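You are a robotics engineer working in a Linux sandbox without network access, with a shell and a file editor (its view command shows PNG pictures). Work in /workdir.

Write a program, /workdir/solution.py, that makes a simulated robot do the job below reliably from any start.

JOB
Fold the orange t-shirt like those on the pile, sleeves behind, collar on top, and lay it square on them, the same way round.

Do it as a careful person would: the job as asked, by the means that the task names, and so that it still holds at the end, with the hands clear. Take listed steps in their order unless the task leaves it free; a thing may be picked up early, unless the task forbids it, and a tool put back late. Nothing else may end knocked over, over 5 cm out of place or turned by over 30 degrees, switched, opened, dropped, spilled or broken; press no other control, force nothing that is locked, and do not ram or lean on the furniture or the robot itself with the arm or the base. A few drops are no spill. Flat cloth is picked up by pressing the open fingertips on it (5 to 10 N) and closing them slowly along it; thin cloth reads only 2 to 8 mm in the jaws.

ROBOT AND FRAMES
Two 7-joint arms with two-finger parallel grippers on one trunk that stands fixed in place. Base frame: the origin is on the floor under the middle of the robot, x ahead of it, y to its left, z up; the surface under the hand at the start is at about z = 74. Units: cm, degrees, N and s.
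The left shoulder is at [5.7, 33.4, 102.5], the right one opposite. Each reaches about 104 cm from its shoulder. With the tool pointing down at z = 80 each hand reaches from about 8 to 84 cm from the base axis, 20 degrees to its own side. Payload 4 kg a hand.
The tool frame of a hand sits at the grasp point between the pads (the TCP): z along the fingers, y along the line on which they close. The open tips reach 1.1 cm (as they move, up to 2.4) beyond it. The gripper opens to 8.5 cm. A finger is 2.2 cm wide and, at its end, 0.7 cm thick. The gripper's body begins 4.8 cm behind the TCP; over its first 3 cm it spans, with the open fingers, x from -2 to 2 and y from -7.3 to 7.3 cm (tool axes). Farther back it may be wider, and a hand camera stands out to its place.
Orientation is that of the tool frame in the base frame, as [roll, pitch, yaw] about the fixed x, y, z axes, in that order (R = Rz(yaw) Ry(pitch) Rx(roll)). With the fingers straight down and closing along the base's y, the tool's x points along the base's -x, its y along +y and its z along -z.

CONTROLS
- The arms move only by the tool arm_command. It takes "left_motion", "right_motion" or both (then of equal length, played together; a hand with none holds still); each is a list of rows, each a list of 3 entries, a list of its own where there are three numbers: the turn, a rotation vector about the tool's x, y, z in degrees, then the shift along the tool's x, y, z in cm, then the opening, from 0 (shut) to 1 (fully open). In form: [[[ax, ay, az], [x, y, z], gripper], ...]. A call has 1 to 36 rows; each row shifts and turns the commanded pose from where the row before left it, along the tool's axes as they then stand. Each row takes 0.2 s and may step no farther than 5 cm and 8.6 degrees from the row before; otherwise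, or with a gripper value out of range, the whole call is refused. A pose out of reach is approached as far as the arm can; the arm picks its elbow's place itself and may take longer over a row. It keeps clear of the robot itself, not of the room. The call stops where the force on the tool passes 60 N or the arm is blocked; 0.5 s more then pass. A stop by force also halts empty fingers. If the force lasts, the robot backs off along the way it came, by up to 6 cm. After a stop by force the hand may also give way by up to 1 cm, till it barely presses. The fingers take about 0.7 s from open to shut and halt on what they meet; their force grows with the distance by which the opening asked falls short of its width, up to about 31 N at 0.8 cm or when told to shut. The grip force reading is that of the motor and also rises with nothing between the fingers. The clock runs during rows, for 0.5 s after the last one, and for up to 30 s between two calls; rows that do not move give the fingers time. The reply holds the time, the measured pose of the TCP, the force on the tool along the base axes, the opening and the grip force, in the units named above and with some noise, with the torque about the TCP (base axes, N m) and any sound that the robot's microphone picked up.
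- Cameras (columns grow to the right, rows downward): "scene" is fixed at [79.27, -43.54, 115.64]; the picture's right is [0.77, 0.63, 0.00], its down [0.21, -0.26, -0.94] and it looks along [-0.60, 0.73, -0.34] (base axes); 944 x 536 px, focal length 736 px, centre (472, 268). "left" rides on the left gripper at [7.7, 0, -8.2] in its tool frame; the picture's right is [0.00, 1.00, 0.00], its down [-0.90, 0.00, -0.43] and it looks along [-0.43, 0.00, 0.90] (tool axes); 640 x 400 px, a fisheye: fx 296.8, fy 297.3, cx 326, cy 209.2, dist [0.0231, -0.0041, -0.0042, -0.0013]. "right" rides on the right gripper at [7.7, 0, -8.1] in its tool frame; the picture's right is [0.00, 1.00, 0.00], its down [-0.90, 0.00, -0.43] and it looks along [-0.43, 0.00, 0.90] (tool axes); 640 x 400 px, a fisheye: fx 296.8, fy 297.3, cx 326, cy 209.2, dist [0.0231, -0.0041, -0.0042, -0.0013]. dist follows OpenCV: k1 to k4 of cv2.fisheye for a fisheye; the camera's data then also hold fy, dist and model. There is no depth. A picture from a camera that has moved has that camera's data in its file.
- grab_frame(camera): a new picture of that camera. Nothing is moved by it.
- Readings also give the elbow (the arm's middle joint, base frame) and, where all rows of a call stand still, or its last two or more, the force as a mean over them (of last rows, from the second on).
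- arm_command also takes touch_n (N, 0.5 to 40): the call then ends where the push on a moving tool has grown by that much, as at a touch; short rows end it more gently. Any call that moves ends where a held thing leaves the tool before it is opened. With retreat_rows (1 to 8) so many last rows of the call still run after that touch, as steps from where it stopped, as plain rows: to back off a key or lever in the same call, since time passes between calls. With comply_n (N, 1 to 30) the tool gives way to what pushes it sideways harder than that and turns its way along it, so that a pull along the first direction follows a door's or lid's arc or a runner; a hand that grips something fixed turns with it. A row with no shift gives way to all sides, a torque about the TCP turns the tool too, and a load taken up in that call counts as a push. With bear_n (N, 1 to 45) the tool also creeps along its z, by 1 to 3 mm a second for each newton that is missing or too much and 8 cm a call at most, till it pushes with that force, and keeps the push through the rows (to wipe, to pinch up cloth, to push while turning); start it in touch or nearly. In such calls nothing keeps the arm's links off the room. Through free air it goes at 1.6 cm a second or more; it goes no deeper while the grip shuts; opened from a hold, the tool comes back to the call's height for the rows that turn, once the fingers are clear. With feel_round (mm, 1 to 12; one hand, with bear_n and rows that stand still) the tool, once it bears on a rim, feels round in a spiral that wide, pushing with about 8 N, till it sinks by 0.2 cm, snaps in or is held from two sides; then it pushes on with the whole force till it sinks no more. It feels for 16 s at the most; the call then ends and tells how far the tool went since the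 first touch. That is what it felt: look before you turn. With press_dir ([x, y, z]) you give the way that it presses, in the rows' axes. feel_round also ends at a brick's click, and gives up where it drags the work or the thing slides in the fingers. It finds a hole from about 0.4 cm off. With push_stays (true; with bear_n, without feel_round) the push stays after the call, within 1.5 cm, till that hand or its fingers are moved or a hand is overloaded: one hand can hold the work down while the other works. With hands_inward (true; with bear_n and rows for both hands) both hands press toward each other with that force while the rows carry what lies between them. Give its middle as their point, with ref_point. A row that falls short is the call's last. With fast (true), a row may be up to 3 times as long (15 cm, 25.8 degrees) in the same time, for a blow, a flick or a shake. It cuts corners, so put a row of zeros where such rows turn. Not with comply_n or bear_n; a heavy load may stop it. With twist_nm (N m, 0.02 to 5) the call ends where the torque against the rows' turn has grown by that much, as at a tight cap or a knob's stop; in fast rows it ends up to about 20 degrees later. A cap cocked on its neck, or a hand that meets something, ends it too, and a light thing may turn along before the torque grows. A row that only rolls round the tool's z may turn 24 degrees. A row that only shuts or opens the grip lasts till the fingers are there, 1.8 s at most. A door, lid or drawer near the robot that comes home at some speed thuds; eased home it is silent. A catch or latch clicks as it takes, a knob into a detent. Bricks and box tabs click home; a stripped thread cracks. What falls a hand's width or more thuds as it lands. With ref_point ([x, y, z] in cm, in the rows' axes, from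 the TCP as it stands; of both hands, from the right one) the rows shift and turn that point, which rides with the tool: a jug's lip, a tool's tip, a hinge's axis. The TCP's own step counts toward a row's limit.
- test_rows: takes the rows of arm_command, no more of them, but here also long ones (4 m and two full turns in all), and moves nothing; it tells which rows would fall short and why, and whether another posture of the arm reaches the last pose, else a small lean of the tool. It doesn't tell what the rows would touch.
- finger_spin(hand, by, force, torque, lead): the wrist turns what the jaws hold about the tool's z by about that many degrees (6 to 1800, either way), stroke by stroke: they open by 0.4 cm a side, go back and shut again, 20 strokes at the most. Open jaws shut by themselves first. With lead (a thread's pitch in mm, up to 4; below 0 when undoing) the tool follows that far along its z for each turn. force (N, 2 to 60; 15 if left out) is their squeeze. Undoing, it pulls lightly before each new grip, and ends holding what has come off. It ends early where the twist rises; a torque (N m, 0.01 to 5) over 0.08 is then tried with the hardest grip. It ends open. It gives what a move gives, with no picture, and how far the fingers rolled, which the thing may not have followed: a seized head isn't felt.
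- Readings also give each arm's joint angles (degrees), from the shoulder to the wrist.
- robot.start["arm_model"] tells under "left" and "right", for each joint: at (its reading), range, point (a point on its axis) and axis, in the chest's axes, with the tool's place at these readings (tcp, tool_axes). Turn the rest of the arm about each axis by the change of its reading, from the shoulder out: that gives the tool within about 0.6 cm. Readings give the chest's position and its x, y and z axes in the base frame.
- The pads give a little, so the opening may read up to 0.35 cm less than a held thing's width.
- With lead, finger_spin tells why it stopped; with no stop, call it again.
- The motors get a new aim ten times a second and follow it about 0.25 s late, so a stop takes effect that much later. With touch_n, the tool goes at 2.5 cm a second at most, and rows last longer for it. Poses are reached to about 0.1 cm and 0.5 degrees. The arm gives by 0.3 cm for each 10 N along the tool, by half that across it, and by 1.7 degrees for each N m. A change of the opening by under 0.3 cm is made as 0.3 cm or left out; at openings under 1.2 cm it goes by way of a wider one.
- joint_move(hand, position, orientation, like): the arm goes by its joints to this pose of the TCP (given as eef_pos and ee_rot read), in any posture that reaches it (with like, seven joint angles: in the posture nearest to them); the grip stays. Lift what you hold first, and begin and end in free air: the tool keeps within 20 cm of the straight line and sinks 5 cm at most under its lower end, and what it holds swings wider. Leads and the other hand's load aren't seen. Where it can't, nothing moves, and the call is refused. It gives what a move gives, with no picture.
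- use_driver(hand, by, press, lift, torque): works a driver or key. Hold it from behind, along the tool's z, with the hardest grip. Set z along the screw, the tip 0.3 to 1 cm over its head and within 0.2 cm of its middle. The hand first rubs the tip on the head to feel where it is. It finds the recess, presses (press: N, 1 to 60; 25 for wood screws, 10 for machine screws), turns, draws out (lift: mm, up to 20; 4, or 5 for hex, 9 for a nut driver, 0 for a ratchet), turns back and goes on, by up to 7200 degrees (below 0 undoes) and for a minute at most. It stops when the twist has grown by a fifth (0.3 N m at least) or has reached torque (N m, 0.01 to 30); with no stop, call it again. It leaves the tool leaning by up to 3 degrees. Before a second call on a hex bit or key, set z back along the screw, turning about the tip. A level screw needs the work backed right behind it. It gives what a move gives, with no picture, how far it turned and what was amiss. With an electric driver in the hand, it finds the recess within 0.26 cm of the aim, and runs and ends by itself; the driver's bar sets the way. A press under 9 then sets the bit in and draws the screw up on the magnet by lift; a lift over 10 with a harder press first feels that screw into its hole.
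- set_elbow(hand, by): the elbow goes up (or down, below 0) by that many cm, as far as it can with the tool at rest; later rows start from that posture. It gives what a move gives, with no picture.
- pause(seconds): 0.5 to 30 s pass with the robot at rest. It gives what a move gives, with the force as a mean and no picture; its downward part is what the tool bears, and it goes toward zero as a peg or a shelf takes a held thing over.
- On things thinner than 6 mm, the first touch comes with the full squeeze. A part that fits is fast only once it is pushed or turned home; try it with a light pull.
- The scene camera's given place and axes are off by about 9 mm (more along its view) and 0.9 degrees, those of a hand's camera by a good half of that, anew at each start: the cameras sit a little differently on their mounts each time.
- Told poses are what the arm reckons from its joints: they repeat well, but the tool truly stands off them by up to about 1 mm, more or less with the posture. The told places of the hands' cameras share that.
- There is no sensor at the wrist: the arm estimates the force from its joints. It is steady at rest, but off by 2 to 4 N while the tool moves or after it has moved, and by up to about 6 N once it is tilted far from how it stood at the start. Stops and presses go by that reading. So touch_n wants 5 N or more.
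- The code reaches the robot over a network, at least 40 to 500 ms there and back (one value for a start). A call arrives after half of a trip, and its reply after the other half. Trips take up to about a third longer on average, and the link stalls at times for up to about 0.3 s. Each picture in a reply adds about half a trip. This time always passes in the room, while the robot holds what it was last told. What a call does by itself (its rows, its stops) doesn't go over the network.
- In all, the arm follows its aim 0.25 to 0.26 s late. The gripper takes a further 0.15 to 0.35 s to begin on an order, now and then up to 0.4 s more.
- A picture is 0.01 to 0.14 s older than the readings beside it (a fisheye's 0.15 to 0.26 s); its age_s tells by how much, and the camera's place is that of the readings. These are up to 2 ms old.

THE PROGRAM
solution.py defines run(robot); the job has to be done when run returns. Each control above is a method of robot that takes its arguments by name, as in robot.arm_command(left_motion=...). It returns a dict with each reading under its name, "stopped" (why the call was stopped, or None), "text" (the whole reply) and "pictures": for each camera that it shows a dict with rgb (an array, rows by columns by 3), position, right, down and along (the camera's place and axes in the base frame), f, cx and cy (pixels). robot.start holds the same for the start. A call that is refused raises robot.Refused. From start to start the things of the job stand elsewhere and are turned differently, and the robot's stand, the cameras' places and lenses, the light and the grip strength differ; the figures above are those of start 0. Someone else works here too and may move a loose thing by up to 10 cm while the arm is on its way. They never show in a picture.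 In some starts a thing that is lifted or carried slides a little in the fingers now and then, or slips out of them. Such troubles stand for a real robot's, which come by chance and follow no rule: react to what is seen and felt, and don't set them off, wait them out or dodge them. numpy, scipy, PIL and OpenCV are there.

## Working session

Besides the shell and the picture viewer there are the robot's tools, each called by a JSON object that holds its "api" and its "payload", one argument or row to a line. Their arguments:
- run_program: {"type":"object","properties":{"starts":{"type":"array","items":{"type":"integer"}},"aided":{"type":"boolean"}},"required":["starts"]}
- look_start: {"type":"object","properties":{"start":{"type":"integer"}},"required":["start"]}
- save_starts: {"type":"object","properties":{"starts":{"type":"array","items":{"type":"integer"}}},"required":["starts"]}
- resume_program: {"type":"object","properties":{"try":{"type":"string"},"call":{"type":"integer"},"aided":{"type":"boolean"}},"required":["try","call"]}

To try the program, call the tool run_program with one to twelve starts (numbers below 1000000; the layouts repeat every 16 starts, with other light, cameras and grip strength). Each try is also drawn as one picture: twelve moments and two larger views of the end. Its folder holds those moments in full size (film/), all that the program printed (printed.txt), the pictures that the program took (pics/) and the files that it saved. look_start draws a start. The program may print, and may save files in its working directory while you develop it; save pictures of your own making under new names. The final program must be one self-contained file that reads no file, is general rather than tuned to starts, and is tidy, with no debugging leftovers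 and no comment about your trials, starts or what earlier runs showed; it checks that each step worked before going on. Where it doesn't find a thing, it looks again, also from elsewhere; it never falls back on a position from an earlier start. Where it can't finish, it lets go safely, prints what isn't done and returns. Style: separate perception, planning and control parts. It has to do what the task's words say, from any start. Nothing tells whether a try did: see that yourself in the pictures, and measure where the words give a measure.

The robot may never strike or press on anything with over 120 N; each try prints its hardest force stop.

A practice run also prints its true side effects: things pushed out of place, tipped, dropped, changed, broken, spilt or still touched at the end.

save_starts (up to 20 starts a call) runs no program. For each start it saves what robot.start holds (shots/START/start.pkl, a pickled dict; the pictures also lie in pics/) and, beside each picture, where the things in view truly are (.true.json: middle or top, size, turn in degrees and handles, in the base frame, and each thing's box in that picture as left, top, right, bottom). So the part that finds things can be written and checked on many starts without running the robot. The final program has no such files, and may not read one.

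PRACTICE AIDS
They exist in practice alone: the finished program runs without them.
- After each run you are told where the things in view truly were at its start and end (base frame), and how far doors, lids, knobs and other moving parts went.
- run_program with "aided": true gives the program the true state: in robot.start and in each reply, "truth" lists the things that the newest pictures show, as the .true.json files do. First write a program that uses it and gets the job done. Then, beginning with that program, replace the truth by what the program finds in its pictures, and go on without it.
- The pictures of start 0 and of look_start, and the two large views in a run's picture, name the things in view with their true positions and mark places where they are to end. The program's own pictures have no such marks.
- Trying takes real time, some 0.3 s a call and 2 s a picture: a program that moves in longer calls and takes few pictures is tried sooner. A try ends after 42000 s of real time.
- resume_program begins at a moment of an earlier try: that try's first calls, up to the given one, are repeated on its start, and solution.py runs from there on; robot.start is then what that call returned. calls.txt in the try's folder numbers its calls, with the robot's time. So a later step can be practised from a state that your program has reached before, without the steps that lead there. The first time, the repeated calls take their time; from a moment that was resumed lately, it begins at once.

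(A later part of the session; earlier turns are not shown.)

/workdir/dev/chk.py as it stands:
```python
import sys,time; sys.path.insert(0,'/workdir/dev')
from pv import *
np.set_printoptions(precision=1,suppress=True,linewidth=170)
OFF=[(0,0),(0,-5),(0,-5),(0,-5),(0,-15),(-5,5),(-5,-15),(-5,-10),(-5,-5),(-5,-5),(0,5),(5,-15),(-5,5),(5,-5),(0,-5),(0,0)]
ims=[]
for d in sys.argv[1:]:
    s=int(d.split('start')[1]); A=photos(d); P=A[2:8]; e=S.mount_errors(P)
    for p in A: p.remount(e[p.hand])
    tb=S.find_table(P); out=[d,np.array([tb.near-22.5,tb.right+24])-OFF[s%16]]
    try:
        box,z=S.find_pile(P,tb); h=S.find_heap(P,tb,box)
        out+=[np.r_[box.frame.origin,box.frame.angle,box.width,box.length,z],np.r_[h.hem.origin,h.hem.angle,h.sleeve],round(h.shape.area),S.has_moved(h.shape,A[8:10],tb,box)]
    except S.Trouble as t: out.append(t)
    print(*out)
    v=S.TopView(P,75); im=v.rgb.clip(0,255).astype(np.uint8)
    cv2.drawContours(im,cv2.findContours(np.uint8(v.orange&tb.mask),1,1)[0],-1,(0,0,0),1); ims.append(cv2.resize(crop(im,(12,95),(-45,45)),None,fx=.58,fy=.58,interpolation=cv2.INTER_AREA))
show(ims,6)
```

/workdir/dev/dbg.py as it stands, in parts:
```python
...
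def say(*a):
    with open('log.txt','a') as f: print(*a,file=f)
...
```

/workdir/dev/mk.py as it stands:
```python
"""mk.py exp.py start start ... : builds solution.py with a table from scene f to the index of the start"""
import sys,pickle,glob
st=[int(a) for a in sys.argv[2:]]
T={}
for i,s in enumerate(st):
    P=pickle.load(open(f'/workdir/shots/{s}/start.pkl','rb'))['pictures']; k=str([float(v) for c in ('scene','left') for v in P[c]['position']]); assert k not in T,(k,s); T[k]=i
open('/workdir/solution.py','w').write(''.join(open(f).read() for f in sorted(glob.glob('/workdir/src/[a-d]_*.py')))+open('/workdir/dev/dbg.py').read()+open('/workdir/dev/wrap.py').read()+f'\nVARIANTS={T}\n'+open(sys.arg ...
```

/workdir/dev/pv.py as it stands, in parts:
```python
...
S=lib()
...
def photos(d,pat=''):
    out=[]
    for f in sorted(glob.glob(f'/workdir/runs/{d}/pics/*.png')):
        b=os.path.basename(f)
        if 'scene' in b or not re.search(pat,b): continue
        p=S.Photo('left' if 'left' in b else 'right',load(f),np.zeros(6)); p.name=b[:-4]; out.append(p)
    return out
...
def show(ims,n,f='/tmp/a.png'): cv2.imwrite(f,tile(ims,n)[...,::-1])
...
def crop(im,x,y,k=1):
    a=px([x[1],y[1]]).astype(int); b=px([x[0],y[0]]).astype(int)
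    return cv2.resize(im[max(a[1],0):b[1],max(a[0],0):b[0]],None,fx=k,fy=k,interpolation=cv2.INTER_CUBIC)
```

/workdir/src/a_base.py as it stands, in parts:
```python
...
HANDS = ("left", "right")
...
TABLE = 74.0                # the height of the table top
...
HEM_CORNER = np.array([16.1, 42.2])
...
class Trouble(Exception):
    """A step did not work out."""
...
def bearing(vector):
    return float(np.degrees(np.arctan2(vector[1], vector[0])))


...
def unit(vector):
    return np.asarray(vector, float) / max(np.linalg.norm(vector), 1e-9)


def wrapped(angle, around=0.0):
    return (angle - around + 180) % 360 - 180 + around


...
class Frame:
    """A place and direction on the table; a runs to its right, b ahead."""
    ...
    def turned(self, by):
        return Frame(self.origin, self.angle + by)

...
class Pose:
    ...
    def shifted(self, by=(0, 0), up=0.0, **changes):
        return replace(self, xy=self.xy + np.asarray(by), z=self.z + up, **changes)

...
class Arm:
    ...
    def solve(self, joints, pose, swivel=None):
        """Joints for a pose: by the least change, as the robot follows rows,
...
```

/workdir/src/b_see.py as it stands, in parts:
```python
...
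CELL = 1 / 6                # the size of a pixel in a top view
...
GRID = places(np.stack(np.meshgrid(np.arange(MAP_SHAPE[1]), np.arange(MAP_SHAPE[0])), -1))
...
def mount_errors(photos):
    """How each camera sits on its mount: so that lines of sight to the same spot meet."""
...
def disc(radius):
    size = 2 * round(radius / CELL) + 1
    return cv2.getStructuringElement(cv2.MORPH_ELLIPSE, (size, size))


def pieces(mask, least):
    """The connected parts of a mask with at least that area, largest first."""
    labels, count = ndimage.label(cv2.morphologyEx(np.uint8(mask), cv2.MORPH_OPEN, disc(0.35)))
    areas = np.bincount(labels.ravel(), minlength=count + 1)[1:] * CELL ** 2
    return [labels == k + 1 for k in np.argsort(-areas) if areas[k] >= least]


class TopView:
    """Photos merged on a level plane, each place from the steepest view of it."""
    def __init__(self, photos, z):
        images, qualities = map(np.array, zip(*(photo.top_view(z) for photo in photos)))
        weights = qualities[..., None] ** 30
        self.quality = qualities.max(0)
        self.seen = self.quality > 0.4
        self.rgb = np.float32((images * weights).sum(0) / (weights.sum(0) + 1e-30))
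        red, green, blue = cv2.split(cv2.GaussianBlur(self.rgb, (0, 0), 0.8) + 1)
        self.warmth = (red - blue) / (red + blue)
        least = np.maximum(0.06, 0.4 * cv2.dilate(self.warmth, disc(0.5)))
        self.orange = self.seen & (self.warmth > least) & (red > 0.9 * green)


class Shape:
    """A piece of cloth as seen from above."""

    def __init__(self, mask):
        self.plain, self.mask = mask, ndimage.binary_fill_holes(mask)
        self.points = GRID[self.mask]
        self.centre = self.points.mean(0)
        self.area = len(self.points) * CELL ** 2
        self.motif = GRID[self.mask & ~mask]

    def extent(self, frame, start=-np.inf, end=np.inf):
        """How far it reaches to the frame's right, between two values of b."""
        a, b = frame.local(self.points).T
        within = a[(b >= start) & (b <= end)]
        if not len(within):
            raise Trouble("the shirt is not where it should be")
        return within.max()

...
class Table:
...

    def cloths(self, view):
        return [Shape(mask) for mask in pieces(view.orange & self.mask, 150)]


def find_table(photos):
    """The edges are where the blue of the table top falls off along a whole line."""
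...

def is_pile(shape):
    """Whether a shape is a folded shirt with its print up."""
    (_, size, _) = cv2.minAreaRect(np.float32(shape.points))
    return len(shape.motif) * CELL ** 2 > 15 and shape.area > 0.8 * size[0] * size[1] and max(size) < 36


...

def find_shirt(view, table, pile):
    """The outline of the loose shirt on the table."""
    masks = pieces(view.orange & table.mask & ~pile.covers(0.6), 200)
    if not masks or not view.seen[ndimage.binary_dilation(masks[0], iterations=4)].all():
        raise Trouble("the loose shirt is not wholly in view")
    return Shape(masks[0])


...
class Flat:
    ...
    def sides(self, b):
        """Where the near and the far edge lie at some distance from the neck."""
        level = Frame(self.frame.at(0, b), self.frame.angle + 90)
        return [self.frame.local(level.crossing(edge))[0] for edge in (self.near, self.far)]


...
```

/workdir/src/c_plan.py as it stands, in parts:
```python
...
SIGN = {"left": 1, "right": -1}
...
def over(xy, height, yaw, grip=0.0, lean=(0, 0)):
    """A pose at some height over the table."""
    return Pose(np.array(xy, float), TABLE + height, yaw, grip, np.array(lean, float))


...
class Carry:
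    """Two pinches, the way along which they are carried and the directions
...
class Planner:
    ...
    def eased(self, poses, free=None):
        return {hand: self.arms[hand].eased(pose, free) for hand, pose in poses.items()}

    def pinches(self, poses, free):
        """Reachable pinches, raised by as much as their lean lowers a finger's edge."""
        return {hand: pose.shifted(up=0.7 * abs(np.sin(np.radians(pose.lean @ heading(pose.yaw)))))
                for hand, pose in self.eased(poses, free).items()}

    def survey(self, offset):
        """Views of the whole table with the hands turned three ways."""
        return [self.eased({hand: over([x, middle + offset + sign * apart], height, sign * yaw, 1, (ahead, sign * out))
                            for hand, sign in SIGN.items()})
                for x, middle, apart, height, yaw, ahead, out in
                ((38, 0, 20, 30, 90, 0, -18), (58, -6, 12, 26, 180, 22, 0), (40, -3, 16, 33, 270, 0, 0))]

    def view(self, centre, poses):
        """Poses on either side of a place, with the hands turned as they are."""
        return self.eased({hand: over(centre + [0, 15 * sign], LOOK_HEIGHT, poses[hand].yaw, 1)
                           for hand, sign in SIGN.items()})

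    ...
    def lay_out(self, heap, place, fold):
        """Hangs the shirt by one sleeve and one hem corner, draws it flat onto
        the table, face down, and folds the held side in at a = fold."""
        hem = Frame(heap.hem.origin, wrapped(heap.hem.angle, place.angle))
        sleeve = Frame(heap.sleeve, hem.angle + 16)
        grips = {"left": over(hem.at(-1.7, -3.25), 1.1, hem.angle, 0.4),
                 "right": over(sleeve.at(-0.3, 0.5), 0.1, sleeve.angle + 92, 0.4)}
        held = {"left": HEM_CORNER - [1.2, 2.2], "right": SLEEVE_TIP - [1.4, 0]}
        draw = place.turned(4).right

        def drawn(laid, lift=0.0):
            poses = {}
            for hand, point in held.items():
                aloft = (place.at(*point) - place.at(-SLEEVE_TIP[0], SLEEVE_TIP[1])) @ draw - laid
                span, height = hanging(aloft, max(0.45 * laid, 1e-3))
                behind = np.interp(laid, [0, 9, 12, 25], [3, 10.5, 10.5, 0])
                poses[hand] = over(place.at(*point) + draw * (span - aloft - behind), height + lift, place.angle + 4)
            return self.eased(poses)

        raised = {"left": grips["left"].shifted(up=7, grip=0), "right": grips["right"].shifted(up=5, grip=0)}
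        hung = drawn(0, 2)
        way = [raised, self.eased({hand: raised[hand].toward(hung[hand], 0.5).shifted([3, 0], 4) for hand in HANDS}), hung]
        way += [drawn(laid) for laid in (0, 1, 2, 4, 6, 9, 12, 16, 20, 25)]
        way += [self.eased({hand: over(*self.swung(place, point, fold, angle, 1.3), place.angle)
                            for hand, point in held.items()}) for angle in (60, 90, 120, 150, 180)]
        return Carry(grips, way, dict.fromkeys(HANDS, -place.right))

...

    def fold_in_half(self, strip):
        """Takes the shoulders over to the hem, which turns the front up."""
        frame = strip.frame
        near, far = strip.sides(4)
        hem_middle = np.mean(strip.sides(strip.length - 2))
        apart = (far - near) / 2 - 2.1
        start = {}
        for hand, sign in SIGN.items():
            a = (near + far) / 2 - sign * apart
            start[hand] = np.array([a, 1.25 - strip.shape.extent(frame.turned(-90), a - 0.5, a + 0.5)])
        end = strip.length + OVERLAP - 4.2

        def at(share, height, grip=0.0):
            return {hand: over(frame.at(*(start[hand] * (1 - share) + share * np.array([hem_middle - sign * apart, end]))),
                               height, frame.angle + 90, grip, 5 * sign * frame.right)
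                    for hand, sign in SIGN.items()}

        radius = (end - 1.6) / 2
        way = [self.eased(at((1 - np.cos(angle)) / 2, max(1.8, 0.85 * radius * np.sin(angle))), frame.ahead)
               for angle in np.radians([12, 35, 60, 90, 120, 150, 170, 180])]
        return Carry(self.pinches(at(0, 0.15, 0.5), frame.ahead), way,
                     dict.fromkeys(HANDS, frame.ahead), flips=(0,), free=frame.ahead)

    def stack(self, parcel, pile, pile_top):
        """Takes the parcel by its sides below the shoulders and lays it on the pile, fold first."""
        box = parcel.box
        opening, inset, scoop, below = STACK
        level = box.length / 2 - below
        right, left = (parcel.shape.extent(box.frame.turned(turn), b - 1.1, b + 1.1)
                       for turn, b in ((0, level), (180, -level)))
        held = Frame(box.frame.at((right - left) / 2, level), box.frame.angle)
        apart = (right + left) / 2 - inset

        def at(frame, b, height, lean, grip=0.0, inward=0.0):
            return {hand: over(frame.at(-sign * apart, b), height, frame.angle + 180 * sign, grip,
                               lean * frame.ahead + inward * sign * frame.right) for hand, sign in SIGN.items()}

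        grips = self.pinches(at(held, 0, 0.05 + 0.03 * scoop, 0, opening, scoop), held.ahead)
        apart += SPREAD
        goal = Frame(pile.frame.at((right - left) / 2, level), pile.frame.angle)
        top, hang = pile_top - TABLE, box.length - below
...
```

View /tmp/a.png

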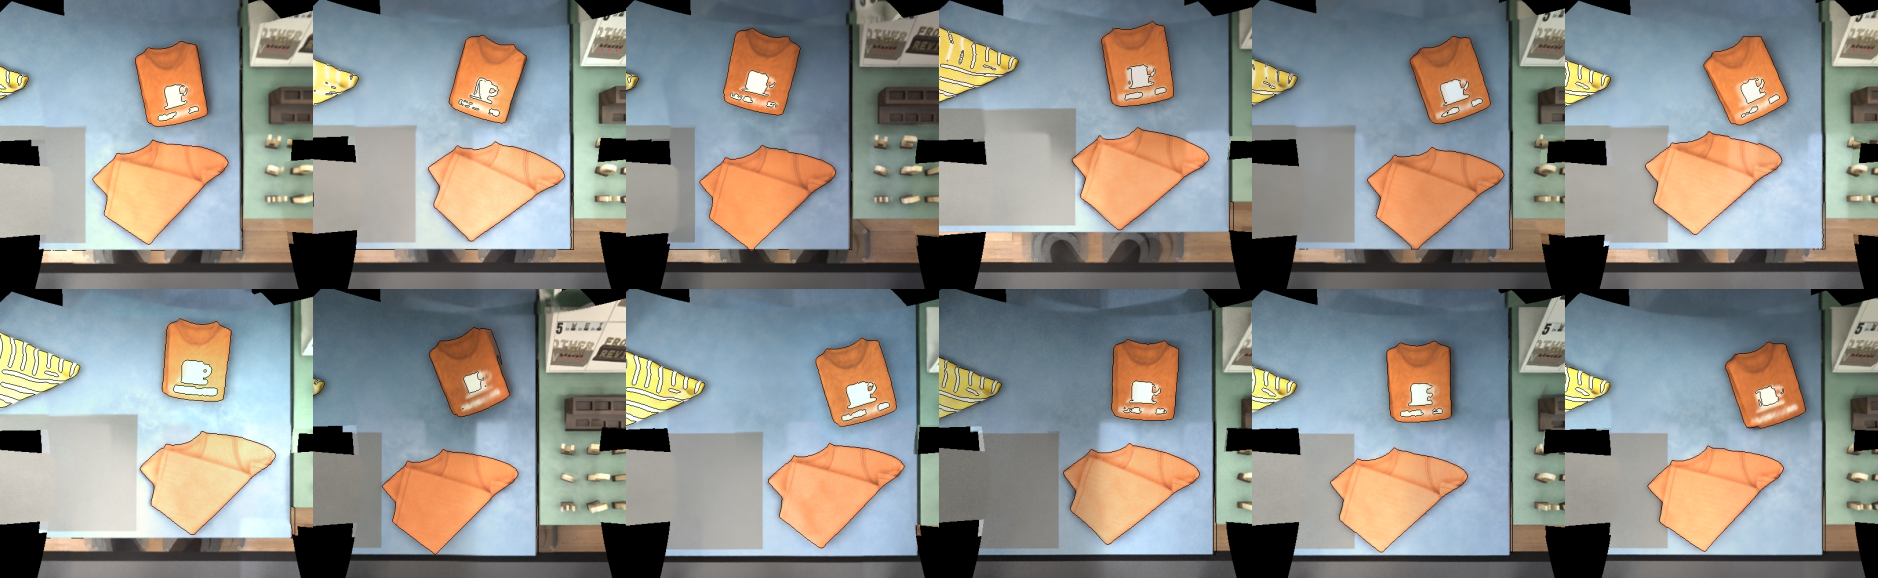

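```bash
cd /workdir; python3 - <<'EOF'
s=open('src/b_see.py').read()
s=s.replace("        self.motif = GRID[self.mask & ~mask]\n","")
a=s.index("def is_pile"); b=s.index("def find_shirt")
s=s[:a]+'''def printed_shirts(view, table):
    """The folded shirts that lie wholly in view with their print up, each with the middle of its print."""
    found = []
    for mask in pieces(view.orange & table.mask, 150):
        shape = Shape(mask)
        size = cv2.minAreaRect(np.float32(shape.points))[1]
        if shape.area < 0.8 * size[0] * size[1] or max(size) > 36 or not view.shows(shape.mask):
            continue
        inner = cv2.erode(np.uint8(shape.mask), disc(1.0)) > 0
        pale = inner & (view.warmth < 0.65 * np.median(view.warmth[inner]))
        if 15 < pale.sum() * CELL ** 2 < 0.3 * shape.area:
            found.append((shape, GRID[pale].mean(0)))
    return found


def find_pile(photos, table):
    """The pile's top shirt and its height, from all the photos that show the whole of it."""
    guess = TABLE + 3
    sightings = [(photo, shape, motif) for photo in photos
                 for shape, motif in printed_shirts(TopView([photo], guess), table)]
    if not sightings:
        raise Trouble("the pile is not in view")
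    rough = max((shape for _, shape, _ in sightings), key=lambda shape: shape.centre[0])
    whole, gram, moment = [], np.zeros((3, 3)), np.zeros(3)
    for photo, shape, motif in sightings:
        if np.linalg.norm(shape.centre - rough.centre) < 7:
            ray = unit(np.r_[motif, guess] - photo.position)
            across = np.eye(3) - np.outer(ray, ray)
            whole, gram, moment = whole + [photo], gram + across, moment + across @ photo.position
    if np.linalg.eigvalsh(gram)[0] < 0.05:
        raise Trouble("the pile is not seen from two sides")
    motif = np.linalg.solve(gram, moment)
    common = np.all([TopView([photo], motif[2] - 0.7).orange for photo in whole], 0)
    top = Shape(pieces(common & ndimage.binary_dilation(rough.mask, iterations=20), 0)[0])
    return top.box(bearing(top.centre - motif[:2])), motif[2]


'''+s[b:]
s=s.replace('''
    def cloths(self, view):
        return [Shape(mask) for mask in pieces(view.orange & self.mask, 150)]
''','')
s=s.replace('''(red > 0.9 * green)
''','''(red > 0.9 * green)

    def shows(self, mask):
        return self.seen[ndimage.binary_dilation(mask, iterations=3)].all()
''').replace("not view.seen[ndimage.binary_dilation(masks[0], iterations=4)].all()","not view.shows(masks[0])")
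open('src/b_see.py','w').write(s)

s=open('src/c_plan.py').read()
s=s.replace('''                poses[hand] = over(place.at(*point) + draw''','''                poses[hand] = over(place.at(*point) + taut[hand] + draw''')
s=s.replace('''        draw = place.turned(4).right
''','''        draw = place.turned(4).right
        taut = {"left": np.zeros(2), "right": -SPREAD * place.ahead}
''')
s=s.replace('''place.angle)
                            for hand, point in held.items()}) for angle in (60, 90, 120, 150, 180)]''','''place.angle)
                            .shifted(taut[hand] * (1 - angle / 180))
                            for hand, point in held.items()}) for angle in (60, 90, 120, 150, 180)]''')
a=s.index("    def fold_in_half")
s=s[:a]+'''    def fold_in_half(self, strip):
        """Draws the strip taut by its shoulders and takes them over to the hem, which turns the front up."""
        frame = strip.frame
        near, far = strip.sides(4)
        hem_middle = np.mean(strip.sides(strip.length - 2))
        apart = (far - near) / 2 - 2.1
        inset, opening, hold = HALF
        start = {}
        for hand, sign in SIGN.items():
            a = (near + far) / 2 - sign * apart
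            start[hand] = np.array([a, inset - strip.shape.extent(frame.turned(-90), a - 0.5, a + 0.5)])
        end = strip.length + OVERLAP - hold
        slack = np.clip(HEM_CORNER[1] + 0.2 - strip.length, 0, 3)

        def at(share, height, grip=0.0):
            return {hand: over(frame.at(*(start[hand] * (1 - share) + share * np.array([hem_middle - sign * apart, end]))),
                               height, frame.angle + 90, grip, 5 * sign * frame.right)
                    for hand, sign in SIGN.items()}

        radius = (end - 1.6) / 2
        way = [self.eased(at(-slack / end, 1.8), frame.ahead)]
        way += [self.eased(at((1 - np.cos(angle)) / 2, max(1.8, 0.85 * radius * np.sin(angle))), frame.ahead)
                for angle in np.radians([35, 60, 90, 120, 150, 170, 180])]
        return Carry(self.pinches(at(0, 0.15, opening), frame.ahead), way,
                     dict.fromkeys(HANDS, frame.ahead), flips=(0,), free=frame.ahead)

    def stack(self, parcel, pile, pile_top):
        """Lifts the parcel by its fold and draws it onto the pile from behind, so that the collar trails."""
        box = parcel.box
        inset, opening = STACK
        fold = Frame(box.frame.at(0, -box.length / 2), box.frame.angle)
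        goal = Frame(pile.frame.at(0, -pile.length / 2), wrapped(pile.frame.angle))
        top, length = pile_top - TABLE, box.length

        def at(frame, b, height, grip=0.0):
            return {hand: over(frame.at(-sign * (box.width / 2 - 2.3), b), height, frame.angle + 90, grip,
                               5 * sign * frame.right) for hand, sign in SIGN.items()}

        way = [self.eased(at(fold, b, height), fold.ahead)
               for b, height in ((1, 3), (3, 11), (7, 19), (10, length + top + 1))]
        way += [self.eased(at(goal, b, top + height), goal.ahead) for b, height in DRAPE(length)]
        return Carry(self.pinches(at(fold, inset, 0.15, opening), fold.ahead), way,
                     dict.fromkeys(HANDS, -goal.ahead), 2.8, (0,), goal.ahead)


OVERLAP = 1.15
SPREAD = 1.5
HALF = (1.8, 0.55, 4.5)
STACK = (1.3, 0.55)
DRAPE = lambda L: [(L - 2, L + 1.5), (L + 3, L + 1), (L + 3, L - 3), (L - 3, L - 6), (L - 10, 11), (6, 5), (2, 2)]
'''
open('src/c_plan.py','w').write(s)
EOF
cat > dev/x2.py <<'EOF'
def setup(V):
    global STACK,SPREAD,HALF,DRAPE
    SPREAD=[1,2,3][V%3]; HALF=[(1.8,.55,4.5),(1.4,.65,4.9)][V//3%2]; STACK=[(1.2,.5),(1.9,.6)][V//6]
    DRAPE=[lambda L:[(L-2,L+1.5),(L+3,L+1),(L+3,L-3),(L-3,L-6),(L-10,11),(6,5),(2,2)],
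           lambda L:[(L-2,L+1.5),(L+2.5,L+1),(L+1,L-1.5),(L-3,L-3.5),(L-9,14.5),(7,9),(3.5,4.5),(2,2)],
           lambda L:[(L-2,L+1.5),(L+5,L+1),(L+5,L-3.5),(L-1,14),(L-8,8),(7,4),(2,2)],
           lambda L:[(L-2,L+1.5),(L+1,L+1),(L+.5,L-2),(L-3,L-4.5),(L-9,13),(7,7.5),(3.5,3.5),(2,2)]][V%4]
    say('V',V,SPREAD,HALF,STACK,V%4)
EOF
python3 dev/chk.py $(cd runs; ls -d 012_*) | cut -c1-70; python3 dev/fake2.py 0 1 3 4 5 6 9 10 11 15 2>&1 | cut -c1-200
```

```text
012_start0 [0.3 0.2] [70.5 -4.5 11.3 17.8 21.8 77.8] [ 50.1  12.1  74.
012_start1 [0.5 0. ] [ 71.9  -5.  -15.9  17.9  21.8  77.7] [ 52.1   4.
012_start10 [0.5 0. ] [ 74.    6.2 -13.5  17.8  21.8  77.4] [ 49.   17
012_start11 [0.7 0.3] [ 75.8 -12.2   9.   18.1  21.9  77.6] [ 55.1  -0
012_start2 [0.7 0. ] [ 71.6 -12.   19.4  17.8  21.9  77.6] [ 49.5   5.
012_start3 [0.7 0.2] [71.7 -7.1 25.6 17.8 21.9 77.4] [ 53.4  14.8  69.
012_start4 [0.7 0.2] [ 73.9 -11.4  -4.8  17.6  21.7  77.8] [ 49.8  -2.
012_start5 [0.7 0.2] [70.8 -0.2 21.4 17.7 21.8 77.9] [ 44.8  18.5  72.
012_start6 [ 0.3 -0.2] [ 68.  -20.9  16.1  18.   21.9  77.8] [ 46.3  -
012_start7 [0.8 0.2] [ 68.6 -14.1  -2.8  17.7  21.9  77.4] [ 48.1   2.
012_start8 [0.5 0. ] [68.1 -3.3  3.7 17.8 21.9 77.3] [ 45.5  15.5  70.
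012_start9 [0.7 0.2] the pile is not seen from two sides
0 place [ 46.8 -21. ] pile [70.8, -4.6, 77.1] 11.0
   t 91.4 calls 52
1 place [ 47.5 -22. ] pile [72.0, -5.2, 77.1] -16.0
   t 92.8 calls 52
3 place [ 46.5 -22. ] pile [71.8, -7.1, 77.1] 25.0
   t 91.2 calls 52
4 place [ 49.2 -22. ] pile [74.1, -11.5, 77.1] -5.0
   t 93.4 calls 52
5 place [ 44.2 -16. ] pile [71.0, -0.3, 77.1] 22.0
   t 92.0 calls 52
6 place [ 43.8 -22. ] pile [68.3, -21.0, 77.1] 16.0
   t 94.0 calls 52
9 place [ 42.4 -22. ] pile [67.2, -12.7, 77.1] 19.0
   t 91.6 calls 52
10 place [ 49.2 -16. ] pile [74.1, 6.1, 77.1] -14.0
   t 92.8 calls 52
11 place [ 52.3 -22. ] pile [76.0, -12.4, 77.1] 9.0
   t 92.4 calls 52
15 place [ 49.2 -21. ] pile [74.6, -7.6, 77.1] -6.0
   t 93.0 calls 52
```

```bash
cd /workdir; cat > /tmp/t.py <<'EOF'
import sys,time; sys.path.insert(0,'/workdir/dev')
from pv import *
A=photos('012_start9'); P=A[2:8]; e=S.mount_errors(P); tb=S.find_table(P); ims=[]
for p in P:
    v=S.TopView([p],77); im=v.rgb.clip(0,255).astype(np.uint8); im[~v.seen]//=3
    cv2.drawContours(im,cv2.findContours(np.uint8(v.orange&tb.mask),1,1)[0],-1,(0,0,0),1); ims.append(crop(im,(45,95),(-38,12)))
    print(p.name,p.position.round(),len(S.printed_shirts(v,tb)))
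show(ims,6)
EOF
python3 /tmp/t.py
```

```text
006_left [ 38.  16. 116.] 0
007_right [ 38. -16. 116.] 1
011_left [ 61.   6. 112.] 0
012_right [ 61. -18. 112.] 0
016_left [ 40.  20. 117.] 0
017_right [ 40. -27. 117.] 0
```

View /tmp/a.png

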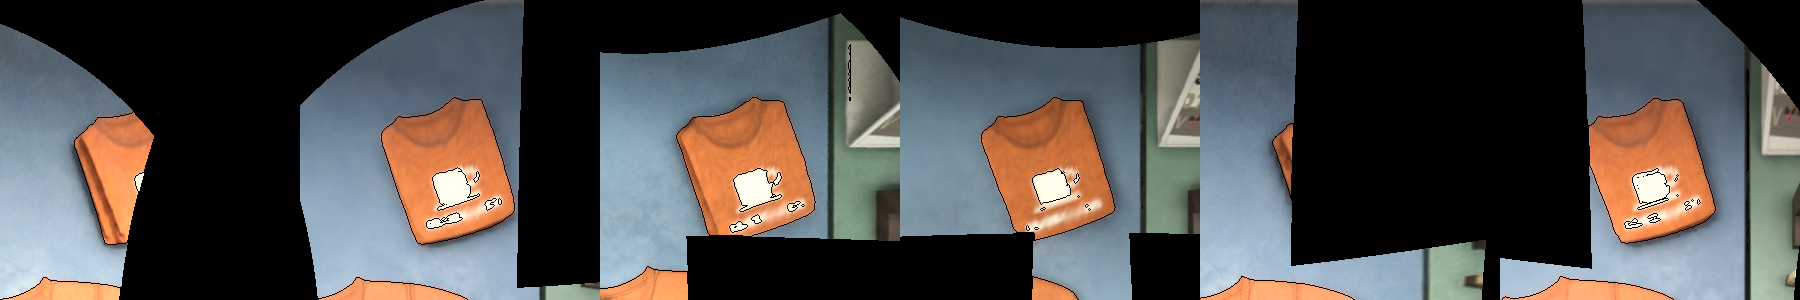

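```bash
cd /workdir; sed -i 's/(58, -6, 12, 26, 180, 22, 0)/(55, -6, 12, 32, 180, 22, 0)/' src/c_plan.py; python3 dev/mk.py dev/x2.py 0 1 2 3 4 5 6 7 8 9 10 11; python3 -c "import solution"
cat > dev/logs.sh <<'EOF'
for d in $(ls -d /workdir/runs/$1_* | sort -t t -k3 -n); do echo "== ${d##*/} $(grep -E '^V' $d/log.txt)"; grep -E "${2:-RESULT|Trouble|Error|NOTE|MOVED|REFUSED}" $d/log.txt | grep -v TRUTH | grep -v '^  ' | cut -c1-${3:-300}; done
EOF
```

```text
(no output)
```

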